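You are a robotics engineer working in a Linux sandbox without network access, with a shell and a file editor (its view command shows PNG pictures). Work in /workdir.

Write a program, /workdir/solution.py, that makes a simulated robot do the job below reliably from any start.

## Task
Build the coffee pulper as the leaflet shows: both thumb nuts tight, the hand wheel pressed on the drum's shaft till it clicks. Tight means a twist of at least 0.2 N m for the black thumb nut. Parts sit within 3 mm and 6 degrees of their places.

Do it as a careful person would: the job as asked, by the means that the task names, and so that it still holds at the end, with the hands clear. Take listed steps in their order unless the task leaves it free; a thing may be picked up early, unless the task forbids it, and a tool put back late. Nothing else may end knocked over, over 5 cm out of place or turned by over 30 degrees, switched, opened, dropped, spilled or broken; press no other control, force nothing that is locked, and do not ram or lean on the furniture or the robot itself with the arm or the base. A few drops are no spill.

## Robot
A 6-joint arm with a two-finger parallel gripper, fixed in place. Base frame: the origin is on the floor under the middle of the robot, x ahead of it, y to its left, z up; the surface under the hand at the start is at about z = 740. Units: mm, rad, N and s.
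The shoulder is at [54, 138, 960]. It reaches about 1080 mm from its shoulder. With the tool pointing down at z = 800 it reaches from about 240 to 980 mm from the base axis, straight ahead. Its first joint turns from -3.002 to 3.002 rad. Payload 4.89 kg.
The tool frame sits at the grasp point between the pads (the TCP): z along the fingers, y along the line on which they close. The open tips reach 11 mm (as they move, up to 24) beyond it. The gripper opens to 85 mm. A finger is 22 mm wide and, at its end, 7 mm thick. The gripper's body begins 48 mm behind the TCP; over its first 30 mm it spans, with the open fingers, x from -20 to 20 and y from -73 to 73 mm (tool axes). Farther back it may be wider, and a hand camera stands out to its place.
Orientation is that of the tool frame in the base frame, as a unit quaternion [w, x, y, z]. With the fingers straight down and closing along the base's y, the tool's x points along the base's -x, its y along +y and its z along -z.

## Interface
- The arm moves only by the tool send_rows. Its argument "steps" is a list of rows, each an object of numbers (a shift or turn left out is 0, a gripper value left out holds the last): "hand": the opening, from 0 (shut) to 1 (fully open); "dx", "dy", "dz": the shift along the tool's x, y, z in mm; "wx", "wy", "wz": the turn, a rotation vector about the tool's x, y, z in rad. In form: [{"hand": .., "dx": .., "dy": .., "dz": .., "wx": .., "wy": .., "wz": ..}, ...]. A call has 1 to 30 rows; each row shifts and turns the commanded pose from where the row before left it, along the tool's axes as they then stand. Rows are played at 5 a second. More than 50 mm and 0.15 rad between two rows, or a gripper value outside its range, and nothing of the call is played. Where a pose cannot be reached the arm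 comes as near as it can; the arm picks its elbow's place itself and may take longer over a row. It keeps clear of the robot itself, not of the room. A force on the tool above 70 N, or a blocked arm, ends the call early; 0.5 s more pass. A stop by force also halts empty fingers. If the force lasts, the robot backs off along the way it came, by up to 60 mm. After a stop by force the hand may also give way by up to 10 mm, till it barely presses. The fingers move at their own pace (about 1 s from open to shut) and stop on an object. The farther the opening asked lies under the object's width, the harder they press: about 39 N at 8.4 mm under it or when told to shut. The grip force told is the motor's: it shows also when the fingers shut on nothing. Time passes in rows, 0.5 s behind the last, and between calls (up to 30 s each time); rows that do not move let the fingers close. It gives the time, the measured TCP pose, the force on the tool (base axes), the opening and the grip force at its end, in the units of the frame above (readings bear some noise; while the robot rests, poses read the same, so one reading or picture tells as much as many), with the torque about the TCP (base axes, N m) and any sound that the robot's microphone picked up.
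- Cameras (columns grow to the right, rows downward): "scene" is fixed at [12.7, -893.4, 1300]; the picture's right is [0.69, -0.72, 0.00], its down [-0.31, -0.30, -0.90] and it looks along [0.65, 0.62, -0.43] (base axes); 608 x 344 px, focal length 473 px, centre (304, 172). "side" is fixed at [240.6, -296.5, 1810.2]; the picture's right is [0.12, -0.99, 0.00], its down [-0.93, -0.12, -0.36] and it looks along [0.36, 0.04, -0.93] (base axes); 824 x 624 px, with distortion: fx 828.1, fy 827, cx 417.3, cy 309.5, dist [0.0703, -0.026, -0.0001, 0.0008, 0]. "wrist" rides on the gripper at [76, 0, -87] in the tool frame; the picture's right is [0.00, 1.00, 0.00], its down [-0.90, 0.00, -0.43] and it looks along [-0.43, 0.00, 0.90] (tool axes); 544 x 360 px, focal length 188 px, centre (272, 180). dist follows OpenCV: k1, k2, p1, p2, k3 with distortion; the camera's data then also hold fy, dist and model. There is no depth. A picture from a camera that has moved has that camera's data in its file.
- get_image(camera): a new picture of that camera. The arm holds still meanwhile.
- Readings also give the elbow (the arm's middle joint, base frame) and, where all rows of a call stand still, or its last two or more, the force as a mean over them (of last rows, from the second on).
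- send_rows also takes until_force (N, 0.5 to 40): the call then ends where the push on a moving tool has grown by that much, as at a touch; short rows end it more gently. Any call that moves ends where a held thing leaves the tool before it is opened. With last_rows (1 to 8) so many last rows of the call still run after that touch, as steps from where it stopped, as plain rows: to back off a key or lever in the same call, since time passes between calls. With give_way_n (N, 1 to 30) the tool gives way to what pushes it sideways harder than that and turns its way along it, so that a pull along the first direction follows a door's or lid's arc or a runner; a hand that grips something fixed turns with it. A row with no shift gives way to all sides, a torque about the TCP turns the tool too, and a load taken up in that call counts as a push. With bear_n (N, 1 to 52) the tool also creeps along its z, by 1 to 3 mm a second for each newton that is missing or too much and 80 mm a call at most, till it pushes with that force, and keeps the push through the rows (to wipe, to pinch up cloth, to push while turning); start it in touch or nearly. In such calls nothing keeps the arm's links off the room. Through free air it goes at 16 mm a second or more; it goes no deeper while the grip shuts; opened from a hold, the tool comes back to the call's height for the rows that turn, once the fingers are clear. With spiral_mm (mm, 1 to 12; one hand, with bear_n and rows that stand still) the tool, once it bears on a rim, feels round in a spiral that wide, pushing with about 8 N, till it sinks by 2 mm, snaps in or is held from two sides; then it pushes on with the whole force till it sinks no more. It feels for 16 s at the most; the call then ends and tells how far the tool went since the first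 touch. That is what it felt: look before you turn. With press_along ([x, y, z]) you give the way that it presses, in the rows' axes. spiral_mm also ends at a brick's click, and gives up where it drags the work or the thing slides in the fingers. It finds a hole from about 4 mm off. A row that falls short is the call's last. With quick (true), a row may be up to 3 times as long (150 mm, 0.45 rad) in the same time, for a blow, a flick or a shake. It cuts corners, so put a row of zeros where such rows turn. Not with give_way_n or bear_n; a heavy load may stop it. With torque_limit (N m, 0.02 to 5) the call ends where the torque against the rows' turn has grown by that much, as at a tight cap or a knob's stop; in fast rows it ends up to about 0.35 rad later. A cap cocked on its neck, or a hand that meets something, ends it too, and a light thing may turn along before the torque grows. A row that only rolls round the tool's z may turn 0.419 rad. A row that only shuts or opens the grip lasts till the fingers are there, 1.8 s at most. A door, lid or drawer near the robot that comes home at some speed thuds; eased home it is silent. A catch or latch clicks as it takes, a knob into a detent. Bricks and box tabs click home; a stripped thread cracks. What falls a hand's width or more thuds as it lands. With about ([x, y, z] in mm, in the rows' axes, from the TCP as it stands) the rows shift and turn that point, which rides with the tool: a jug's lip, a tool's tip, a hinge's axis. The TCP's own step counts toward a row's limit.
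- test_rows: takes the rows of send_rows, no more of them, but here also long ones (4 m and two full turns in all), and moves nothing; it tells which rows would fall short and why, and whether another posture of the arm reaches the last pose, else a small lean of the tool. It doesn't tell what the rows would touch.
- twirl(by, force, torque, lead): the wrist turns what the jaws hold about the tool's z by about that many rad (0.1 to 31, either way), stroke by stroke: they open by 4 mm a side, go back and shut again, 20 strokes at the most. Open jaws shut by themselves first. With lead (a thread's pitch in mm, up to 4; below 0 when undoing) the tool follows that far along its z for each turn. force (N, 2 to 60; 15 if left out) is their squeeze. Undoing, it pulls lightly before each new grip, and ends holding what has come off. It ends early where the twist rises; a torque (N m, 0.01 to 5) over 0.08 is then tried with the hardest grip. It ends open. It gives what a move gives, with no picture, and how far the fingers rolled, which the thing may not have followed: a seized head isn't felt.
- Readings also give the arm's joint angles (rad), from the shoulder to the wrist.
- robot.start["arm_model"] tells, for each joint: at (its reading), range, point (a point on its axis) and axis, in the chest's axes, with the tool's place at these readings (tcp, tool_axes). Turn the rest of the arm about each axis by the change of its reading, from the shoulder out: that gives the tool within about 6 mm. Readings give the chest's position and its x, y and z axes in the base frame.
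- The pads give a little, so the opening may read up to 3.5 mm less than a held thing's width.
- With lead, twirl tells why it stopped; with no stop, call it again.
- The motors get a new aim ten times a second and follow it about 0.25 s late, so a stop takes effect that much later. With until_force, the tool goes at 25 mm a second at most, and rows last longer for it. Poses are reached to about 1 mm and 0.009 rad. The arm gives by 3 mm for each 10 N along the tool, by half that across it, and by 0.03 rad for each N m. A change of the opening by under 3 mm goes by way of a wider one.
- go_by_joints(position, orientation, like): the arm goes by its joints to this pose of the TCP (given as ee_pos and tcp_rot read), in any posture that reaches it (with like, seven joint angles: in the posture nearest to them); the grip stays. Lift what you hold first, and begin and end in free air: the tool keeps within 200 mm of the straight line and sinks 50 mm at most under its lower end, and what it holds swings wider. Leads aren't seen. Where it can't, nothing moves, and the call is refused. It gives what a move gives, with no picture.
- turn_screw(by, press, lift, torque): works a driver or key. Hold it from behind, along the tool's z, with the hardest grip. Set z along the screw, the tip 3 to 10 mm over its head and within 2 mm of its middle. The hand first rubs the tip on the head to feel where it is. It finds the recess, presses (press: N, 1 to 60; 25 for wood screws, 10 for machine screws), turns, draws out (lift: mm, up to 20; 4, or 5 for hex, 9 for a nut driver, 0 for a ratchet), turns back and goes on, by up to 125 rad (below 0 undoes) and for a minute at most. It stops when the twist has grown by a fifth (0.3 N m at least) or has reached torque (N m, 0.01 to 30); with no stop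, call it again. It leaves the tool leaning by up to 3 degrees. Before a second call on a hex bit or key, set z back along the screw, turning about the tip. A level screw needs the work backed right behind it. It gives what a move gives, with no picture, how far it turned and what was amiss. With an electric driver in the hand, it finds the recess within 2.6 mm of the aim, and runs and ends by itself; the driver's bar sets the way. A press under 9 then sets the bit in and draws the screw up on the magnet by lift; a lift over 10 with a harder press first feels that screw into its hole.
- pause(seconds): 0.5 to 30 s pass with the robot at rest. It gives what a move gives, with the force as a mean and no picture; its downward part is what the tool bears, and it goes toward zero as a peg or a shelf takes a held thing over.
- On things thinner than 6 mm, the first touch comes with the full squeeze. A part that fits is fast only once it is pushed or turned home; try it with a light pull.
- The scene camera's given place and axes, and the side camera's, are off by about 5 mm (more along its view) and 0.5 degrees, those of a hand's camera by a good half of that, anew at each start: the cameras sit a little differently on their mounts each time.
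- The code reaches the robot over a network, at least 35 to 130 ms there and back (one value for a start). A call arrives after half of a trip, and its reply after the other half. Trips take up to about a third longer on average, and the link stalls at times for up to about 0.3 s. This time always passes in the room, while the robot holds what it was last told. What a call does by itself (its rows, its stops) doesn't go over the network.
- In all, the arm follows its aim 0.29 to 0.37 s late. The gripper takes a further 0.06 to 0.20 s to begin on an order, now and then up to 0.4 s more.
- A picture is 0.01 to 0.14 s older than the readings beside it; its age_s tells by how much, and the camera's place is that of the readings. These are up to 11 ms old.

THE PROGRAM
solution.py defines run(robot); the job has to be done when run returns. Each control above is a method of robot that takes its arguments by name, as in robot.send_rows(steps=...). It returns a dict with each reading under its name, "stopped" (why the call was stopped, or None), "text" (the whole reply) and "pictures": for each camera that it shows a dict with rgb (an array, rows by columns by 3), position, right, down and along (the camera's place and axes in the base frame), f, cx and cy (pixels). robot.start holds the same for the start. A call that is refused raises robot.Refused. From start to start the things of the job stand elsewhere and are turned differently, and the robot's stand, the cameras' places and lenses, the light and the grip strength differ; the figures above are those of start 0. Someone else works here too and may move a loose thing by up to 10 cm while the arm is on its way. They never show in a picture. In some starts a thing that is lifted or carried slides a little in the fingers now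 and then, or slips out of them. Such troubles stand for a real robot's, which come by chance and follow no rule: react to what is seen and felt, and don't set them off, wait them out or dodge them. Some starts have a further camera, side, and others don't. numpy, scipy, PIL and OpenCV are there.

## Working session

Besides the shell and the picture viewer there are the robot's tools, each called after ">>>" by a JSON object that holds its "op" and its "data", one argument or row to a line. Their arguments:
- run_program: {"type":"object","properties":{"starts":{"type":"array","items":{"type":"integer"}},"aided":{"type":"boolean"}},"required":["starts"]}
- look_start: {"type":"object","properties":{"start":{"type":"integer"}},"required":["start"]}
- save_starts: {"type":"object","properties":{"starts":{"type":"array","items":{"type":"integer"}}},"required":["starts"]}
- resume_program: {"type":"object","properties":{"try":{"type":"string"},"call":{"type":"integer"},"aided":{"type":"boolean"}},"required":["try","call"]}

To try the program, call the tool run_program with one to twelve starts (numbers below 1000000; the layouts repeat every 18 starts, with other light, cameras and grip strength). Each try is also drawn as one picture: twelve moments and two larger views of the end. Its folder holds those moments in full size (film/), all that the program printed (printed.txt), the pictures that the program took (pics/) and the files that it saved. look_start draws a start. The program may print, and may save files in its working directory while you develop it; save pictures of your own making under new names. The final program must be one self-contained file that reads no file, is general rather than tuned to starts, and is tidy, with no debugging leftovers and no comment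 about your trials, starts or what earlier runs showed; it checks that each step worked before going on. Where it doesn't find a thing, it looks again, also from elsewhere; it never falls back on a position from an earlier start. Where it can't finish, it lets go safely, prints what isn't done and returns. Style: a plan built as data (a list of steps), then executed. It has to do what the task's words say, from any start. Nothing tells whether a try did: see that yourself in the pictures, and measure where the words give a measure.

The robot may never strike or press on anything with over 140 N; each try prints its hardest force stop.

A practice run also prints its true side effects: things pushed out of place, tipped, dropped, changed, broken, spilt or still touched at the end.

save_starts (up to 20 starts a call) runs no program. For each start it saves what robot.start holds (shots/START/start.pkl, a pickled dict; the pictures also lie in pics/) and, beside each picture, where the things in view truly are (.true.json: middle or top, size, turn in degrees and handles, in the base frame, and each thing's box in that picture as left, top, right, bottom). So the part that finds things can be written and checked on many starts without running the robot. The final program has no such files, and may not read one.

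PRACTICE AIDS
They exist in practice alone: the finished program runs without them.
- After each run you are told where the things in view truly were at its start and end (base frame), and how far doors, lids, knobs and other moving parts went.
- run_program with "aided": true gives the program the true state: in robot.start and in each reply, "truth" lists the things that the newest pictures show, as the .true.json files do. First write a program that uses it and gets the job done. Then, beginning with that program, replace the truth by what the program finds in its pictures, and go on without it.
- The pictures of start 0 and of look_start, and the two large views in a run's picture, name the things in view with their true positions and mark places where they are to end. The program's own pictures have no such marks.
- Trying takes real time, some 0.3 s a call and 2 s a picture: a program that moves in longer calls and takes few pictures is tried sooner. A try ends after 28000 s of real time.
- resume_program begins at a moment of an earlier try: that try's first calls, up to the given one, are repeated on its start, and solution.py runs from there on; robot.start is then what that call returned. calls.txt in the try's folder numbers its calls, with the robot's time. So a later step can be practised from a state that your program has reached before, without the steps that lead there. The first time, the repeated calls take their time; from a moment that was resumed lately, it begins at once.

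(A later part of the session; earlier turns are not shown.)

```bash
cd /workdir && cat src/f_job.py dev/tail.py
```

```text
# ---------------------------------------------------------------- the plan

@dataclass(eq=False)
class Step:
    """One part of the leaflet. Poses and offsets count in the frame's axes: x along the drum, y to the back, z up.

    way: the offsets from which the part comes to its seat.
    short: how far above its seat it is let go, the best first.
    perches: places on the pulper where it may lie while the hand takes it anew.
    """
    name: str
    kind: Kind
    seat: np.ndarray
    way: tuple
    short: tuple = (0,)
    screw: bool = False
    click: bool = False
    perches: tuple = ()


PLAN = [
    Step("the drum", DRUM, shift(0, 0, 74) @ turn(Y, 90), ((0, 0, 17),), short=(0, 6, 12, 18, 24, 32)),
    Step("the right bearing cap", CAP, shift(67, 0, 80), ((0, 0, 28),)),
    Step("the left bearing cap", CAP, shift(-67, 0, 80), ((0, 0, 28),)),
    Step("the right thumb nut", NUT, shift(67, 22, 92), ((0, 0, 10),), short=(6,), screw=True),
    Step("the left thumb nut", NUT, shift(-67, 22, 92), ((0, 0, 10),), short=(6,), screw=True),
    Step("the breast plate", PLATE, shift(0, -39.5, 32), ((0, 0, 53),)),
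    Step("the bean chute", CHUTE, shift(0, -66.3, 9), ((0, -5, 28), (0, -4, 12), (0, 0, 9))),
    Step("the hopper", HOPPER, shift(0, 0, 104), ((0, 0, 18),)),
    Step("the hand wheel", WHEEL, shift(86, 0, 74) @ turn(Y, 90), ((26, 0, 0),), click=True,
         perches=(shift(30, -15, 162), shift(-30, -15, 162), shift(0, -40, 162), shift(0, 8, 162))),
]

NUT_TORQUE = 0.3
NUT_PITCH = 1.0
SCREW_GRASP = Grasp(NUT, shift(z=15.5 + tip_reach(26)) @ DOWN, 26)
MOVES_PER_STEP = 10
SURVEY_Z = 1045.0
# Reach and bearing (against the frame's) of the survey's pictures; a further survey takes the other set.
SURVEYS = ([(590, a) for a in (-27, -9, 9, 27)] + [(800, a) for a in (27, 9, -9, -27)],
           [(720, a) for a in (-38, -19, 0, 19, 38)] + [(480, a) for a in (36, 12, -12, -36)])
# Distance, side, yaw and lean of the views from which the camera's mount is measured on the frame.
CALIBRATION = ((230, 0.3, -75, 0), (260, -0.3, -40, 30), (200, 0, 0, 0), (260, 0.3, 40, 30), (230, -0.3, 75, 0), (300, 0, 0, -15))


def misfit(kind, T, seat):
    """By how many mm and degrees a pose is off a seat, as far as it matters for the kind."""
    if kind.round or kind is WHEEL:
        return np.linalg.norm((T - seat)[:3, 3]), degrees_between(T[:3, 2], seat[:3, 2])
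    return min((gap(T @ twin @ pose(kind.shape.middle), seat @ pose(kind.shape.middle)) for twin in kind.twins), key=sum)


# ---------------------------------------------------------------- the job

class Job:
    def __init__(self, robot):
        self.robot, self.arm, self.vision = robot, Arm(robot), Vision()
        self.bench = Bench(self.arm.kin)
        self.frame = Thing(FRAME, np.eye(4))
        self.seated = {}
        self.part = self.grasp = None
        self.bare = np.zeros((0, 3))
        self.surveys = itertools.cycle(SURVEYS)

    # ------------------------------------------------------------ moving and looking

    def travel(self, T):
        width = self.grasp.width if self.grasp else self.arm.opening
        stop = self.arm.follow(self.bench.route(self.arm.aim, T, width, self.grasp) + [T, T])
        self.check_grip()
        if stop or gap(self.arm.at, T)[0] > 8:
            raise Mishap(stop or "the arm fell short")

    def check_grip(self):
        if self.grasp and self.arm.width < 0.6 * self.grasp.width:
            self.let_go(self.grasp.part_at(self.arm.at).pose)
            raise Mishap("it has slipped out of the fingers")

    def let_go(self, T):
        self.arm.grip(opening_for(self.grasp.width, RELEASE_SPARE))
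        self.part.pose, self.grasp = T, None
        self.bench.things.insert(0, self.part)

    def look(self):
        """A picture from where the hand is. What the hand holds is checked in it, then masked out."""
        data = self.robot.get_image(camera="wrist")["pictures"]["wrist"]
        view = data, self.arm.at, self.arm.width, self.vision.mount
        if not self.grasp:
            return Picture(*view)
        self.check_hold(Picture(*view))
        return Picture(*view, self.grasp.part_at(self.arm.at))

    def look_at(self, target, *view):
        self.travel(self.bench.viewpoint(target, self.arm.width, self.grasp, *view))
        return self.look()

    def look_twice(self, target, distance):
        side = 0.35 if apply(inv(self.arm.at), target)[1] < 0 else -0.35
        return [self.look_at(target, distance, s) for s in (side, -side)]

    def check_hold(self, picture):
        """Measures how the part lies in the fingers, in case it has slid."""
        part, pads = self.grasp.part_at(self.arm.at), self.arm.at @ shift(z=tip_reach(self.grasp.width) - 6)
        slides = (np.eye(4), shift(z=5), shift(x=5), shift(x=-5), turn(Y, 10), turn(Y, -10))
        fits = [self.vision.fit(Thing(part.kind, pads @ slide @ inv(pads) @ part.pose), [picture], (), HELD, pivot=pads) for slide in slides]
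        best = max(fits, key=lambda thing: thing.score)
        if best.score > self.vision.fit(part, [picture], (), FIXED, (1,)).score + 0.08:
            self.grasp = Grasp(part.kind, inv(best.pose) @ self.arm.at, self.grasp.width)

    def move_frame(self, T):
        """Gives the frame, and what sits on it, a new pose. Returns the change."""
        change = T @ inv(self.frame.pose)
        for thing in (self.frame, *self.seated.values()):
            thing.pose = change @ thing.pose
        return change

    def check_frame(self, pictures):
        seen = self.vision.fit(self.frame, pictures, self.bench.others(self.frame), NUDGED)
        if seen.points > 80 and seen.score < 0.18 or gap(seen.pose, self.frame.pose)[0] > 5:
            raise Mishap("the frame has moved")
        return self.move_frame(seen.pose)

    # ------------------------------------------------------------ finding things

    def bearings(self):
        """Where the frame may be: toward the largest patch of its blue in each first picture, then all round the front."""
        for data in self.robot.start["pictures"].values():
            blue = (self.vision.tinted(log_colours(np.asarray(data["rgb"])), BLUE) > 0.35).astype(np.uint8)
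            _, _, stats, centres = cv2.connectedComponentsWithStats(cv2.erode(blue, np.ones((3, 3))))
            for u, v in centres[1:][np.argsort(-stats[1:, cv2.CC_STAT_AREA])[:1]]:
                ray = (np.multiply(u - data["cx"], data["right"]) + np.multiply(v - data["cy"], data["down"])) / data["f"] + data["along"]
                point = data["position"] + ray * (TABLE_Z + 50 - data["position"][2]) / min(ray[2], -0.01)
                if 300 < np.linalg.norm((point - self.arm.kin.base[:3, 3])[:2]) < 1000:
                    yield self.bench.bearing(point)
        yield from (self.bench.bearing(self.arm.at[:3, 3]), 0, 50, -50)

    def scan(self, bearing):
        """Pictures of the table round a bearing, and the frame as it shows in them."""
        pictures = []
        for reach, angle in next(self.surveys):
            self.travel(pose((*self.arm.kin.base[:2, 3], SURVEY_Z)) @ turn(Z, bearing + angle) @ shift(reach) @ DOWN)
            pictures.append(self.look())
        self.vision.balance(pictures)
        middle = apply(self.arm.kin.base @ turn(Z, bearing), (660, 0, 0))
        return pictures, self.vision.locate(FRAME, pictures, [], middle, 360)

    def begin(self):
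        """Finds the frame, measures the camera's mount on it, and finds everything else."""
        for bearing in self.bearings():
            pictures, self.frame = self.scan(bearing)
            if self.frame.score > 0.8 * LIKELY:
                break
        else:
            raise Mishap("the frame is nowhere to be seen")
        self.bench.things = [self.frame, self.vision.locate(LEAFLET, pictures, [self.frame], self.frame.middle, 520)]
        self.bench.cruise_floor = TABLE_Z + 80
        close = [self.look_at(self.frame.middle, *view) for view in CALIBRATION]
        for reaches in ((6, 5, 4, 3, 3, 2), (3, 2, 1.5, 1.5, 1, 1, 1)):
            self.frame.pose = self.vision.fit(self.frame, pictures + close, [], LEVEL, reaches, calibrate=True).pose
        self.take_stock(pictures)
        self.bench.cruise_floor = TABLE_Z + 50

    def survey(self):
        pictures, frame = self.scan(self.bench.bearing(self.frame.middle))
        known = self.vision.judge(self.frame, pictures, list(self.seated.values()), LEVEL)
        if max(known.score, frame.score) < 0.6 * LIKELY:
            raise Mishap("the frame is nowhere to be seen")
        self.move_frame(max(known, frame, key=lambda thing: thing.score).pose)
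        self.take_stock(pictures)

    def take_stock(self, pictures):
        """Finds all that is not on the frame yet, the large things first, and the places where the table is bare."""
        before, things = self.bench.things, [self.frame, *self.seated.values()]
        loose = sorted((step.kind for step in PLAN if step not in self.seated), key=lambda kind: -kind.shape.radius)
        for kind in (LEAFLET, *loose, BOARD, BOARD):
            earlier = [thing for thing in before if thing.kind is kind and all(np.linalg.norm(thing.middle - t.middle) > 12 for t in things)]
            thing = self.sight(kind, pictures, things, earlier, self.frame.middle, 520)
            if thing.score > LIKELY or kind is LEAFLET:
                things.append(thing)
        self.bench.things = things
        view = Overhead(self.vision, pictures, WOOD, self.frame.middle[:2] - 450, 10, 90)
        bare = cv2.erode((view.layer(TABLE_Z)[8] > 0.12).astype(np.uint8), cv2.getStructuringElement(cv2.MORPH_ELLIPSE, (15, 15)), borderValue=0)
        self.bare = np.array([(*(view.corner + 20 * cell[::-1]), TABLE_Z) for cell in np.argwhere(bare[::2, ::2])]).reshape(-1, 3)

    def sight(self, kind, pictures, others, earlier, around, half):
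        """The best match for a kind: where it was seen earlier, or anywhere within a square."""
        guesses = [self.vision.resolve(thing, pictures, others) for thing in earlier]
        found = max(guesses + [self.vision.locate(kind, pictures, others, around, half)], key=lambda thing: thing.score)
        if kind is PLATE:
            # Its faces look alike, so it keeps the heading that it has beside the drum.
            ways = [thing.pose[:3, 0] for thing in earlier] + [thing.pose[:3, 2] for thing in others if thing.kind is DRUM]
            if ways and found.pose[:3, 0] @ ways[0] < 0:
                found.pose = found.pose @ turn(Z, 180)
        return found

    def inspect(self, part):
        """Looks at a loose part from close by, and follows it if it has been moved."""
        for _ in range(3):
            target = part.middle
            pictures = self.look_twice(target, 150 + part.kind.shape.radius)
            seen = self.sight(part.kind, pictures, self.bench.others(part), [part], target, 130)
            if seen.score < LIKELY:
                break
            part.pose, part.score = seen.pose, seen.score
            if np.linalg.norm(part.middle - target) < 30:
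                return
        self.bench.things.remove(part)
        raise Mishap("it is not where it was")

    def loose(self):
        return [thing for thing in self.bench.things if thing.kind.pinches and thing not in self.seated.values()]

    # ------------------------------------------------------------ choosing a move

    def rest_poses(self, part):
        """Poses for a part on the two roomiest handy spots of the bare table."""
        room = np.full(len(self.bare), 170.0)
        for thing in self.bench.others(part):
            room = np.minimum(room, thing.kind.shape.depth(apply(inv(thing.pose), self.bare + 5 * Z)) + 70 * (thing.kind is BOARD))
        merit = room - 0.4 * np.abs(np.linalg.norm((self.bare - self.arm.kin.base[:3, 3])[:, :2], axis=1) - 520)
        merit[room < part.kind.shape.radius + 25] = -np.inf
        spots = []
        while len(spots) < 2 and np.isfinite(merit).any():
            spots.append(self.bare[merit.argmax()])
            merit[np.linalg.norm(self.bare - spots[-1], axis=1) < 150] = -np.inf
        return [pose(spot) @ turn(Z, yaw) @ rest for rest in part.kind.rests for spot in spots for yaw in distinct_yaws(part.kind, rest)[::5]]

    def choose(self, part, step):
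        """The part's next move, and whether that brings it to its seat; None if there is no way."""
        F, source = self.frame.pose, Site(self.bench, part, part.pose)
        perches = [F @ perch @ turn(Z, yaw) for perch in step.perches for yaw in range(0, 360, 30)]
        rests = lru_cache(lambda: [Site(self.bench, part, T) for T in self.rest_poses(part) + perches])
        for short in step.short:
            goal = Site(self.bench, part, F @ shift(z=short) @ step.seat, step.way @ F[:3, :3].T, RELEASE_SPARE)
            move = link(goal, goal) and first_move(source, goal, rests)
            if move:
                return move, move.target is goal
        return None

    def make_room(self, part, step):
        """Moves away a loose neighbour that keeps the fingers from the part."""
        for other in sorted(self.loose(), key=lambda thing: np.linalg.norm(thing.middle - part.middle))[1:3]:
            self.bench.things.remove(other)
            helps = self.choose(part, step)
            self.bench.things.append(other)
            if helps:
                self.inspect(other)
                source = Site(self.bench, other, other.pose)
                moves = [link(source, Site(self.bench, other, T)) for T in self.rest_poses(other) if T[2, 2] > 0.99 or other.kind is DRUM]
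                if any(moves):
                    move = min(filter(None, moves), key=lambda move: move.cost)
                    self.pick(other, move)
                    return self.put(move.end, move.target.way)
        raise Mishap("there is no way to grasp it")

    # ------------------------------------------------------------ picking and placing

    def pick(self, part, move):
        arm, grasp = self.arm, move.grasp
        part.pose, arm.opening = move.start, opening_for(grasp.width, PICK_SPARE)
        self.travel(part.pose @ grasp.tool @ shift(z=-BACK))
        seen = self.vision.judge(part, [self.look()], self.bench.others(part), NUDGED)
        if seen.points > 30 and seen.score < 0.45 * part.score or np.linalg.norm(seen.middle - part.middle) > 3:
            raise Mishap("it has been moved")
        T = seen.pose @ grasp.tool
        blocked = arm.line(T @ shift(z=-12), 4, until_force=8)
        if not blocked:
            arm.settle(T @ shift(z=-12))
            blocked = arm.line(arm.aim @ shift(z=12), 2.5, until_force=6) and gap(arm.at, T)[0] > 2
        if not blocked:
            arm.grip(0)
        if blocked or abs(arm.width - grasp.width) > 2.5:
            arm.grip(opening_for(grasp.width, PICK_SPARE))
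            raise Mishap("the fingers did not get hold of it")
        miss = apply(inv(T), arm.at[:3, 3])
        self.part, self.grasp = part, Grasp(part.kind, grasp.tool @ shift(miss[0], 0, miss[2]), grasp.width)
        self.bench.things.remove(part)
        stop = arm.line(pose(LIFT[0]) @ arm.aim, 4, until_force=18)
        self.check_grip()
        if stop:
            self.let_go(seen.pose)
            raise Mishap("it does not come free")

    def hover(self, T, way):
        """Checks that the hand can bring the part to a pose as it is held now; returns the tool's pose at the way's start."""
        site = Site(self.bench, self.part, T, way, RELEASE_SPARE, [self.grasp], 0.0)
        site.check(0, 0)
        if np.isinf(site.costs[0, 0]):
            raise Mishap("it does not lie well in the fingers")
        return pose(way[0]) @ T @ self.grasp.tool

    def put(self, T, way, step=None):
        """Brings the held part to a pose by a way of offsets, and lets go. With a step, the pose is on the frame."""
        pictures = []
        if step:
            pictures.append(self.look_at(self.frame.middle, 280, 0.5))
            T = self.check_frame(pictures) @ T
        self.travel(self.hover(T, way))
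        for attempt in range(4):
            picture = self.look()
            if step:
                T = self.check_frame(pictures + [picture]) @ T
            start = self.hover(T, way)
            self.arm.follow(straight(self.arm.aim, start, 4) + [start])
            self.arm.settle(start, apply(inv(self.grasp.tool), (0, 0, 0)))
            back = [pose(offset - way[0]) @ self.arm.aim for offset in way]
            if self.push_home(T, way, step, attempt):
                self.let_go(T)
                self.arm.line(self.arm.aim @ shift(z=-BACK), 5, until_force=12)
                return
            for U in back[::-1]:
                self.arm.line(U, 3, until_force=15)
            self.check_grip()
        raise Mishap("it does not go in")

    def push_home(self, T, way, step, attempt):
        """Feels the part down its way. Returns whether it has arrived."""
        arm, out = self.arm, unit(way[-1])
        arm.heard = ""

        def left():
            return (self.grasp.part_at(arm.at).pose - T)[:3, 3] @ out

        stops = [pose(offset - way[0]) @ arm.aim for offset in (*way, -2 * out)]
        arm.follow([U for a, b in zip(stops, stops[1:]) for U in straight(a, b, 2)], until_force=7)
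        self.check_grip()
        if left() > 1.5 and attempt:
            arm.follow([arm.aim] * 2, bear_n=8, spiral_mm=2 + attempt, press_along=list(-out @ arm.aim[:3, :3]))
            self.check_grip()
        if step and step.click and out[2] < 0.5:
            if left() < 4 and not arm.heard:
                arm.line(pose(-(left() + 4) * out) @ arm.aim, 1, until_force=12)
            return "snap" in arm.heard or "click" in arm.heard
        self.look()
        off, angle = misfit(self.part.kind, self.grasp.part_at(arm.at).pose, T)
        return off < 2.3 and angle < 4

    def lay_aside(self):
        """Sets what the hand holds down on the bare table."""
        for lift in (0, 5, 12):
            sites = [Site(self.bench, self.part, shift(z=lift) @ T, grasps=[self.grasp]) for T in self.rest_poses(self.part)]
            moves = [move for site in sites for move in [link(site, site)] if move]
            if moves:
                move = min(moves, key=lambda move: move.cost - 2 * move.end[2, 2])
                return self.put(move.end, move.target.way)
        raise Mishap("there is no place to set it down")

    def screw_down(self, nut, step):
        """Turns a nut that sits on its stud till it is tight."""
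        arm, T = self.arm, self.frame.pose @ shift(z=step.short[0]) @ step.seat
        site = Site(self.bench, nut, T, grasps=[SCREW_GRASP])
        move = link(site, site)
        if not move:
            raise Mishap("the hand cannot get over the nut")
        tool, arm.opening = move.end @ SCREW_GRASP.tool, opening_for(SCREW_GRASP.width, PICK_SPARE)
        self.travel(tool @ shift(z=-BACK))
        arm.line(tool, 4, until_force=8)
        arm.settle(tool)
        tight = any("torque" in (arm.twirl(by=31, force=15, torque=NUT_TORQUE, lead=NUT_PITCH) or "") for _ in range(5))
        arm.line(arm.aim @ shift(z=-BACK), 5, until_force=12)
        if not tight:
            raise Mishap("the nut does not get tight")
        nut.pose = self.frame.pose @ step.seat

    # ------------------------------------------------------------ the steps

    def sits(self, part, step):
        """Looks whether a part sits in its place."""
        pictures = self.look_twice(apply(self.frame.pose @ step.seat, part.kind.shape.middle), 200)
        self.check_frame(pictures)
        others, seat = self.bench.others(part), self.frame.pose @ step.seat
        seen = self.vision.judge(part, pictures, others, LOOSE)
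        off, angle = misfit(part.kind, seen.pose, seat)
        if seen.score > 0.7 * LIKELY and off < 2.5 and angle < 5:
            part.pose = seat
            return True
        part.pose = seen.pose
        return False

    def advance(self, step):
        """Makes one move for a step."""
        part = next((thing for thing in self.loose() if thing.kind is step.kind), None)
        if part is None:
            raise Mishap("it is not in sight")
        self.inspect(part)
        choice = self.choose(part, step)
        if not choice:
            return self.make_room(part, step)
        move, last = choice
        self.pick(part, move)
        self.put(move.end, move.target.way, step if last or move.end[2, 3] > self.frame.middle[2] + 50 else None)
        if last:
            part.pose = self.frame.pose @ step.seat if len(step.short) > 1 else part.pose
            if step.screw:
                self.screw_down(part, step)
            if not self.sits(part, step):
                raise Mishap("it does not sit right")
            self.seated[step] = part

    def recover(self):
        """Draws the hand back and empties it."""
        away = pose(LIFT[0]) @ self.arm.aim if self.grasp else self.arm.aim @ shift(z=-BACK)
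        if self.bench.room(self.arm.aim, self.arm.width, self.bench.things, self.grasp) < 5 and self.arm.kin.reaches(away):
            self.arm.line(away, 4, until_force=15)
            self.check_grip()
        if self.grasp:
            self.lay_aside()

    def do(self, step):
        """Works at a step till it is done, looking over the whole table after each mishap. Returns whether it is done."""
        upset = False
        for _ in range(MOVES_PER_STEP):
            try:
                if upset:
                    self.recover()
                    self.survey()
                upset = False
                self.advance(step)
            except (Mishap, self.robot.Refused) as mishap:
                print(f"{step.name}: {mishap}")
                upset = True
            if step in self.seated:
                return True
        return False

    def finish(self):
        """Leaves the hand empty and clear of everything."""
        self.recover()
        self.travel(self.bench.climb(self.arm.aim, SURVEY_Z)[-1])


def run(robot):
    job = Job(robot)
    try:
        job.begin()
        for step in PLAN:
            if not job.do(step):
                break
            print(f"{step.name}: in place")
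        job.finish()
    except (Mishap, robot.Refused) as mishap:
        print(mishap)
    left = [step.name for step in PLAN if step not in job.seated]
    print("Not done: " + ", ".join(left) if left else "The pulper is built.")


# ---- dev only
import pickle as _pk, time as _tm, functools as _ft, traceback as _tb
_N=[0]; _T0=_tm.time()
def _r(x,n=1): return np.round(np.asarray(x,float),n).tolist()
def _wrap(cls,name,before=None,after=None):
    f=getattr(cls,name)
    @_ft.wraps(f)
    def g(self,*a,**k):
        s=before(self,*a,**k) if before else None
        r=f(self,*a,**k)
        if after: after(self,s,r,*a,**k)
        return r
    setattr(cls,name,g)
def _d(A,B): M=inv(B)@A; return f'{_r(M[:3,3])}{_r(np.degrees(rotvec(M)))}'
def _t(j): return f"[{j.arm.reply['t']:.0f}|{_tm.time()-_T0:.0f}|c{_C[0]}]"
_C=[0]; _LAST={}
class _Rob:
    def __init__(s,r): s._r=r; s.start=r.start; s.Refused=r.Refused
    def __getattr__(s,n):
        def f(**k):
            r=getattr(s._r,n)(**k); _C[0]+=1; _LAST[n]=r
            if n!='get_image' and (r.get('heard') or n=='twirl' or 'spiral_mm' in k or (r['stopped'] and 'as was asked' not in r['stopped'])): print('   !',n,_C[0],r['t'],(r['stopped'] or '')[:150],r.get('heard'),r.get('fingers rolled'),r['force'],r['grip_width'], r['text'][-200:].replace('\n','|') if 'spiral_mm' in k else '')
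            return r
        return f
def _after_look(j,s,r):
    im=_LAST['get_image']; _N[0]+=1
    _pk.dump(dict(pic=im['pictures']['wrist'],truth=im.get('truth'),at=j.arm.at,width=j.arm.width,mount=j.vision.mount,wood=j.vision.wood,call=_C[0],things=[(t.kind.name,t.pose) for t in j.bench.things],grasp=s and (s.kind.name,s.tool,s.width)),open(f'p{_N[0]:03d}.pkl','wb'))
_wrap(Job,'look',lambda j:j.grasp,_after_look)
def _stock(j,s,r,p): print(_t(j),'stock',' '.join(f'{t.kind.name[:2]}{_r(t.middle,0)}{t.score:.2f}'.replace('.0,',',').replace('.0]',']').replace(' ','') for t in j.bench.things),'bare',len(j.bare),'mount',_d(j.vision.mount,np.eye(4)))
_wrap(Job,'take_stock',None,_stock)
_wrap(Job,'inspect',lambda j,p:p.pose,lambda j,s,r,p:print(_t(j),f'p{_N[0]} inspect',p.kind.name,_r(p.middle),f'{p.score:.2f} moved {np.linalg.norm(p.middle-apply(s,p.kind.shape.middle)):.1f} tilt {min(degrees_between(p.pose[2,:3],q[2,:3]) for q in p.kind.rests):.0f}'))
_wrap(Job,'choose',None,lambda j,s,r,p,st:print(_t(j),' choose',r and f'cost {r[0].cost:.1f} w{r[0].grasp.width} g{r[0].grasp.cost:.1f} lean {degrees_between((r[0].start@r[0].grasp.tool)[:3,2],-Z):.0f}>{degrees_between((r[0].end@r[0].grasp.tool)[:3,2],-Z):.0f} z{r[0].end[2,3]:.0f} last={r[1]}'))
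_wrap(Job,'pick',None,lambda j,s,r,p,m:print(_t(j),f' p{_N[0]} picked w',j.arm.width,_d(j.grasp.tool,m.grasp.tool)))
_FITS=[]
_wrap(Vision,'fit',None,lambda v,s,r,*a,**k:(_FITS.append(r),_FITS.__delitem__(slice(0,-10))))
def _hold(j,s,r,p):
    b=max(_FITS[-7:-1],key=lambda t:t.score); print(f'    p{_N[0]+1} hold {_FITS[-1].score:.2f}>{b.score:.2f} n{b.points}',_d(inv(j.arm.at)@b.pose@s.tool,np.eye(4)),'TAKEN' if s is not j.grasp else '')
_wrap(Job,'check_hold',lambda j,p:j.grasp,_hold)
_wrap(Job,'check_frame',lambda j,p:j.frame.pose,lambda j,s,r,p:print(f'    p{_N[0]} frame {_FITS[-1].score:.2f} n{_FITS[-1].points}',_r((inv(s)@j.frame.pose)[:2,3]),_r(np.degrees(rotvec(inv(s)@j.frame.pose))[2])))
def _off(j,T): return _r(((j.grasp.part_at(j.arm.at).pose-T)[:3,3])@j.frame.pose[:3,:3])
_wrap(Job,'push_home',lambda j,T,*a:_off(j,T),lambda j,s,r,T,way,st,at:print(_t(j),' push',at,s,'->',_off(j,T),'F',_r(j.arm.force@j.frame.pose[:3,:3],0),r))
_wrap(Job,'sits',None,lambda j,s,r,p,st:print(_t(j),f' p{_N[0]} sits',r,f'{_FITS[-1].score:.2f} n{_FITS[-1].points}',_r(misfit(p.kind,_FITS[-1].pose,j.frame.pose@st.seat)),_r(((_FITS[-1].pose-j.frame.pose@st.seat)[:3,3])@j.frame.pose[:3,:3])))
_run=run
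def run(robot):
    try: _run(_Rob(robot))
    except Exception: print(_tb.format_exc()[-1500:])
```

>>> {"op": "run_program", "data": {
  "starts": [0,2,3,8],
  "aided": true
}}

```text
start 0: the program ran to its end; ended at 1467 s after 534 calls; force stops 0; side effects: none; picture: runs/014_start0/film.png
truly, at the start (base frame, mm): pulper frame middle [569.0, -200.0, 799.0], turned 36.0 degrees; copper drum middle [651.0, 49.0, 777.0], turned -175.0 degrees; breast plate middle [738.0, 62.0, 785.0], turned -85.0 degrees; bean chute middle [556.0, 37.0, 769.0], turned -85.0 degrees; bearing cap middle [750.0, -260.0, 746.0], turned 38.0 degrees; bearing cap middle [627.0, -578.0, 755.0], turned -102.0 degrees; cherry hopper middle [767.0, -556.0, 778.0], turned 24.0 degrees; black thumb nut middle [517.0, -452.0, 752.0], turned 144.0 degrees; black thumb nut middle [539.0, -366.0, 752.0], turned 42.0 degrees; hand wheel middle [609.0, -446.0, 775.0], turned -93.0 degrees; left coffee pulper parts board middle [642.0, 54.0, 753.0], turned -85.0 degrees; yellow face cloth middle [706.0, 263.0, 760.0], its own corners [[608.0, 277.0, 743.0], [685.0, 205.0, 743.0], [879.0, 282.0, 743.0], [675.0, 373.0, 745.0]], 34% lying open
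truly, at the end (base frame, mm): pulper frame middle [568.0, -199.0, 799.0], turned 36.0 degrees; copper drum middle [572.0, -174.0, 813.0], turned 126.0 degrees; breast plate middle [359.0, -451.0, 799.0], turned 177.0 degrees; bean chute middle [561.0, 38.0, 769.0], turned -86.0 degrees; bearing cap middle [612.0, -146.0, 826.0], turned 37.0 degrees; bearing cap middle [503.0, -224.0, 826.0], turned 36.0 degrees; cherry hopper middle [767.0, -556.0, 778.0], turned 24.0 degrees; black thumb nut middle [599.0, -127.0, 844.0], turned 88.0 degrees; black thumb nut middle [491.0, -206.0, 844.0], turned -44.0 degrees; hand wheel middle [609.0, -446.0, 775.0], turned -93.0 degrees; left coffee pulper parts board middle [649.0, 55.0, 753.0], turned -86.0 degrees; coffee pulper leaflet middle [927.0, -107.0, 873.0], turned -88.0 degrees; yellow face cloth middle [706.0, 263.0, 760.0], its own corners [[608.0, 277.0, 743.0], [685.0, 205.0, 743.0], [879.0, 282.0, 743.0], [675.0, 373.0, 745.0]], 34% lying open
|c392] p118 inspect plate [882.7, -316.9, 780.3] 0.45 moved 176.4 tilt 6
[1108|1083|c392]  choose None
[1108|1085|c392]  choose None
[1108|1087|c392]  choose None
the breast plate: there is no way to grasp it
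[1142|1153|c410] stock fr[569,-199,799]0.42 dr[572,-174,814]0.52 ca[612,-145,826]0.53 ca[504,-224,826]0.41 nu[599,-127,844]0.55 nu[491,-206,844]0.50 le[935,-106,872]0.29 ho[767,-555,778]0.42 pl[516,51,775]0.42 wh[609,-445,775]0.53 ch[561,39,769]0.44 bo[649,56,744]0.72 bo[673,-503,744]0.54 bare 209 mount [-0.6, 2.1, -1.7][0.1, 0.1, -0.0]
[1173|1181|c414] p129 inspect plate [516.6, 55.0, 770.6] 0.53 moved 6.4 tilt 7
[1173|1183|c414]  choose cost 2.2 w10 g0.2 lean 33>60 z799 last=False
the breast plate: the fingers did not get hold of it
[1217|1278|c439] stock fr[568,-199,799]0.42 dr[572,-174,814]0.52 ca[612,-145,826]0.53 ca[504,-224,826]0.41 nu[599,-127,844]0.55 nu[491,-206,844]0.50 le[929,-108,873]0.41 ho[766,-556,778]0.46 pl[747,-423,743]0.32 wh[609,-446,775]0.53 ch[561,39,769]0.60 bo[649,55,744]0.74 bo[673,-503,744]0.60 bare 104 mount [-0.6, 2.1, -1.7][0.1, 0.1, -0.0]
the breast plate: it is not where it was
[1295|1386|c469] stock fr[568,-199,799]0.42 dr[572,-174,814]0.52 ca[612,-145,826]0.53 ca[504,-224,826]0.41 nu[599,-127,844]0.55 nu[491,-207,844]0.50 le[935,-107,872]0.30 ho[767,-555,778]0.44 pl[517,37,777]0.44 wh[609,-446,775]0.53 ch[561,38,771]0.47 bo[649,56,744]0.72 bo[673,-503,744]0.53 bare 211 mount [-0.6, 2.1, -1.7][0.1, 0.1, -0.0]
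[1326|1407|c473] p155 inspect plate [517.3, 52.6, 776.8] 0.56 moved 15.7 tilt 6
[1326|1407|c473]  choose cost 1.2 w10 g0.2 lean 6>0 z772 last=True
the breast plate: the fingers did not get hold of it
[1373|1475|c502] stock fr[568,-199,798]0.42 dr[572,-174,813]0.52 ca[612,-144,825]0.53 ca[503,-224,825]0.41 nu[599,-127,843]0.55 nu[491,-207,843]0.50 le[930,-107,873]0.39 ho[766,-556,778]0.46 pl[747,-423,743]0.34 wh[609,-445,776]0.53 ch[561,36,773]0.48 bo[649,56,744]0.76 bo[673,-503,744]0.63 bare 107 mount [-0.6, 2.1, -1.7][0.1, 0.1, -0.0]
the breast plate: it is not where it was
[1440|1541|c532] stock fr[568,-198,797]0.42 dr[573,-174,812]0.52 ca[614,-144,824]0.53 ca[503,-225,823]0.41 nu[601,-127,841]0.55 nu[490,-208,841]0.50 le[935,-107,872]0.29 ho[767,-556,778]0.44 pl[516,41,780]0.44 wh[610,-446,775]0.52 ch[560,37,772]0.46 bo[649,56,744]0.72 bo[673,-503,744]0.53 bare 213 mount [-0.6, 2.1, -1.7][0.1, 0.1, -0.0]
the breast plate: the arm fell short
Not done: the breast plate, the bean chute, the hopper, the hand wheel

start 2: the simulator could not run this start; take another

start 3: the program ran to its end; ended at 1402 s after 460 calls; force stops 0; side effects: none; picture: runs/014_start3/film.png
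truly, at the start (base frame, mm): pulper frame middle [315.0, 614.0, 799.0], turned -115.0 degrees; copper drum middle [145.0, 782.0, 777.0], turned -136.0 degrees; breast plate middle [203.0, 848.0, 785.0], turned -46.0 degrees; bean chute middle [78.0, 712.0, 769.0], turned -46.0 degrees; bearing cap middle [382.0, 478.0, 746.0], turned -124.0 degrees; bearing cap middle [440.0, 303.0, 746.0], turned -125.0 degrees; cherry hopper middle [538.0, 534.0, 778.0], turned -142.0 degrees; black thumb nut middle [699.0, 523.0, 752.0], turned -67.0 degrees; black thumb nut middle [749.0, 474.0, 752.0], turned -175.0 degrees; hand wheel middle [462.0, 392.0, 775.0], turned -45.0 degrees; right coffee pulper parts board middle [548.0, 400.0, 744.0], turned -45.0 degrees
truly, at the end (base frame, mm): pulper frame middle [314.0, 614.0, 799.0], turned -115.0 degrees; copper drum middle [323.0, 590.0, 813.0], turned -25.0 degrees; breast plate middle [308.0, 735.0, 754.0], turned -144.0 degrees; bean chute middle [78.0, 712.0, 769.0], turned -46.0 degrees; bearing cap middle [303.0, 545.0, 826.0], turned -115.0 degrees; bearing cap middle [359.0, 667.0, 826.0], turned 65.0 degrees; cherry hopper middle [538.0, 534.0, 778.0], turned -142.0 degrees; black thumb nut middle [323.0, 537.0, 844.0], turned -117.0 degrees; black thumb nut middle [379.0, 658.0, 844.0], turned -129.0 degrees; hand wheel middle [462.0, 392.0, 775.0], turned -45.0 degrees; left coffee pulper parts board middle [134.0, 781.0, 753.0], turned -46.0 degrees; coffee pulper leaflet middle [562.0, 783.0, 873.0], turned -43.0 degrees; yellow face cloth middle [30.0, 968.0, 760.0], its own corners [[-49.0, 909.0, 743.0], [56.0, 912.0, 743.0], [139.0, 1103.0, 743.0], [-69.0, 1024.0, 745.0]], 34% lying open
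2, 0.4, 0.5][-0.1, 0.0, 0.2]
[1138|1169|c375] p126 inspect plate [308.9, 734.5, 754.6] 0.62 moved 1.0 tilt 7
[1138|1171|c375]  choose None
[1138|1172|c375]  choose None
[1138|1174|c375]  choose None
the breast plate: there is no way to grasp it
[1171|1259|c393] stock fr[315,614,799]0.48 dr[324,590,814]0.56 ca[304,545,826]0.64 ca[359,667,826]0.56 nu[324,536,844]0.57 nu[379,658,844]0.65 le[563,784,873]0.58 ho[539,533,778]0.48 pl[309,734,754]0.67 wh[463,391,776]0.62 ch[79,711,769]0.54 bo[135,780,744]0.67 bo[549,399,744]0.63 bare 204 mount [-0.2, 0.4, 0.5][-0.1, 0.0, 0.2]
[1209|1291|c397] p137 inspect plate [308.9, 734.3, 754.6] 0.63 moved 0.8 tilt 7
[1209|1293|c397]  choose None
[1209|1294|c397]  choose None
[1209|1295|c397]  choose None
the breast plate: there is no way to grasp it
[1238|1360|c413] stock fr[315,614,799]0.48 dr[324,590,814]0.56 ca[304,546,826]0.64 ca[360,667,826]0.56 nu[324,536,844]0.57 nu[380,658,844]0.65 le[568,789,872]0.36 ho[539,533,778]0.50 pl[309,734,754]0.65 wh[464,391,775]0.64 ch[79,712,769]0.56 bo[135,781,744]0.76 bo[549,399,744]0.64 bare 111 mount [-0.2, 0.4, 0.5][-0.1, 0.0, 0.2]
[1273|1388|c417] p147 inspect plate [308.9, 734.5, 754.6] 0.61 moved 1.1 tilt 7
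[1273|1390|c417]  choose None
[1273|1392|c417]  choose None
[1273|1393|c417]  choose None
the breast plate: there is no way to grasp it
[1305|1452|c435] stock fr[315,614,799]0.48 dr[324,590,814]0.56 ca[304,546,826]0.64 ca[359,667,826]0.56 nu[324,536,844]0.57 nu[379,658,844]0.65 le[563,784,873]0.57 ho[538,533,778]0.48 pl[309,734,754]0.68 wh[463,391,775]0.63 ch[79,712,769]0.56 bo[134,781,744]0.68 bo[549,399,744]0.62 bare 204 mount [-0.2, 0.4, 0.5][-0.1, 0.0, 0.2]
[1336|1468|c439] p158 inspect plate [308.8, 734.5, 754.5] 0.62 moved 0.8 tilt 8
[1336|1469|c439]  choose None
[1336|1469|c439]  choose None
[1336|1470|c439]  choose None
the breast plate: there is no way to grasp it
[1363|1516|c455] stock fr[315,614,799]0.48 dr[324,590,814]0.56 ca[304,546,826]0.64 ca[360,667,826]0.56 nu[324,536,844]0.57 nu[380,658,844]0.65 le[565,786,872]0.43 ho[539,533,778]0.50 pl[309,734,754]0.65 wh[464,392,775]0.64 ch[79,712,769]0.55 bo[135,781,744]0.77 bo[549,400,744]0.67 bare 111 mount [-0.2, 0.4, 0.5][-0.1, 0.0, 0.2]
[1395|1532|c459] p168 inspect plate [309.0, 734.5, 754.5] 0.62 moved 0.9 tilt 7
[1395|1533|c459]  choose None
[1395|1534|c459]  choose None
[1395|1536|c459]  choose None
the breast plate: there is no way to grasp it
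Not done: the breast plate, the bean chute, the hopper, the hand wheel

start 8: the program ran to its end; ended at 1532 s after 564 calls; force stops 0; side effects: none; picture: runs/014_start8/film.png
truly, at the start (base frame, mm): pulper frame middle [453.0, 481.0, 799.0], turned 110.0 degrees; copper drum middle [351.0, 752.0, 777.0], turned -148.0 degrees; breast plate middle [422.0, 804.0, 785.0], turned -58.0 degrees; bean chute middle [272.0, 697.0, 769.0], turned -58.0 degrees; bearing cap middle [700.0, 242.0, 752.0], turned -73.0 degrees; bearing cap middle [833.0, 376.0, 755.0], turned -64.0 degrees; cherry hopper middle [770.0, 486.0, 778.0], turned -49.0 degrees; black thumb nut middle [764.0, 352.0, 761.0], turned -3.0 degrees; black thumb nut middle [610.0, 265.0, 752.0], turned -50.0 degrees; hand wheel middle [638.0, 395.0, 775.0], turned 148.0 degrees
truly, at the end (base frame, mm): pulper frame middle [453.0, 481.0, 799.0], turned 110.0 degrees; copper drum middle [430.0, 491.0, 813.0], turned -160.0 degrees; breast plate middle [582.0, 131.0, 776.0], turned -180.0 degrees; bean chute middle [272.0, 697.0, 769.0], turned -58.0 degrees; bearing cap middle [414.0, 538.0, 826.0], turned -70.0 degrees; bearing cap middle [459.0, 412.0, 826.0], turned 110.0 degrees; cherry hopper middle [770.0, 486.0, 778.0], turned -49.0 degrees; black thumb nut middle [438.0, 404.0, 844.0], turned -89.0 degrees; black thumb nut middle [392.0, 530.0, 844.0], turned -44.0 degrees; hand wheel middle [638.0, 395.0, 775.0], turned 148.0 degrees; red sock middle [917.0, 277.0, 748.0], its own corners (two of the hem, then the upper outer ends) [[794.0, 199.0, 752.0], [960.0, 226.0, 748.0], [1016.0, 393.0, 751.0], [962.0, 407.0, 756.0]], the middle of its top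 edge [895.0, 260.0, 746.0], 100% lying open; red sock middle [915.0, 280.0, 742.0], its own corners (two of the hem, then the upper outer ends) [[791.0, 202.0, 744.0], [958.0, 229.0, 742.0], [1014.0, 396.0, 743.0], [957.0, 411.0, 745.0]], the middle of its top edge [892.0, 262.0, 741.0], 100% lying open; right coffee pulper parts board middle [755.0, 402.0, 744.0], turned -49.0 degrees
|1195|c477]  choose None
[1288|1196|c477]  choose None
the breast plate: there is no way to grasp it
[1312|1260|c493] stock fr[446,480,789]0.44 dr[432,491,801]0.52 ca[421,535,812]0.65 ca[451,415,811]0.55 nu[408,528,826]0.53 nu[439,408,825]0.50 le[802,750,872]0.46 ho[771,485,778]0.47 pl[582,130,776]0.67 wh[638,395,776]0.58 ch[272,696,769]0.56 bo[341,752,744]0.81 bo[756,401,745]0.61 bare 195 mount [-0.8, 0.4, -3.2][0.0, -0.2, 0.1]
[1340|1279|c497] p156 inspect plate [582.3, 130.2, 776.0] 0.73 moved 0.7 tilt 0
[1340|1279|c497]  choose None
[1340|1280|c497]  choose None
[1340|1280|c497]  choose None
the breast plate: there is no way to grasp it
[1367|1328|c515] stock fr[442,480,780]0.44 dr[433,491,791]0.52 ca[425,532,800]0.65 ca[446,419,798]0.55 nu[418,526,812]0.53 nu[438,413,810]0.50 le[799,750,873]0.59 ho[771,486,778]0.47 pl[583,130,776]0.67 wh[638,395,776]0.60 ch[272,696,769]0.55 bo[341,752,744]0.74 bo[755,402,745]0.68 bare 225 mount [-0.8, 0.4, -3.2][0.0, -0.2, 0.1]
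[1393|1350|c519] p167 inspect plate [582.3, 130.1, 776.0] 0.73 moved 0.6 tilt 0
[1393|1351|c519]  choose None
[1393|1352|c519]  choose None
[1393|1352|c519]  choose None
the breast plate: there is no way to grasp it
[1418|1403|c535] stock fr[438,480,767]0.44 dr[435,489,775]0.52 ca[431,527,781]0.65 ca[442,425,779]0.55 nu[428,522,790]0.53 nu[439,420,787]0.50 le[802,751,872]0.45 ho[756,473,778]0.35 pl[583,129,776]0.72 wh[638,395,776]0.59 ch[272,696,769]0.54 bo[341,752,744]0.83 bo[756,401,744]0.72 bare 207 mount [-0.8, 0.4, -3.2][0.0, -0.2, 0.1]
[1449|1424|c539] p177 inspect plate [582.3, 130.1, 776.0] 0.71 moved 0.8 tilt 0
[1449|1425|c539]  choose None
[1449|1425|c539]  choose None
[1449|1426|c539]  choose None
the breast plate: there is no way to grasp it
[1494|1492|c557] stock fr[436,479,753]0.44 dr[435,487,756]0.52 ca[433,517,760]0.65 ca[438,436,757]0.55 nu[433,513,764]0.53 nu[438,432,761]0.50 le[800,749,872]0.54 pl[583,130,776]0.69 wh[639,394,776]0.33 ch[272,696,769]0.55 bo[341,752,744]0.79 bo[756,402,744]0.69 bare 230 mount [-0.8, 0.4, -3.2][0.0, -0.2, 0.1]
[1525|1507|c561] p188 inspect plate [582.3, 130.1, 776.0] 0.73 moved 0.7 tilt 0
[1525|1507|c561]  choose None
[1525|1508|c561]  choose None
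[1525|1509|c561]  choose None
the breast plate: there is no way to grasp it
the breast plate: there is no clear way for the arm
the breast plate: there is no clear way for the arm
the breast plate: there is no clear way for the arm
Not done: the breast plate, the bean chute, the hopper, the hand wheel
```

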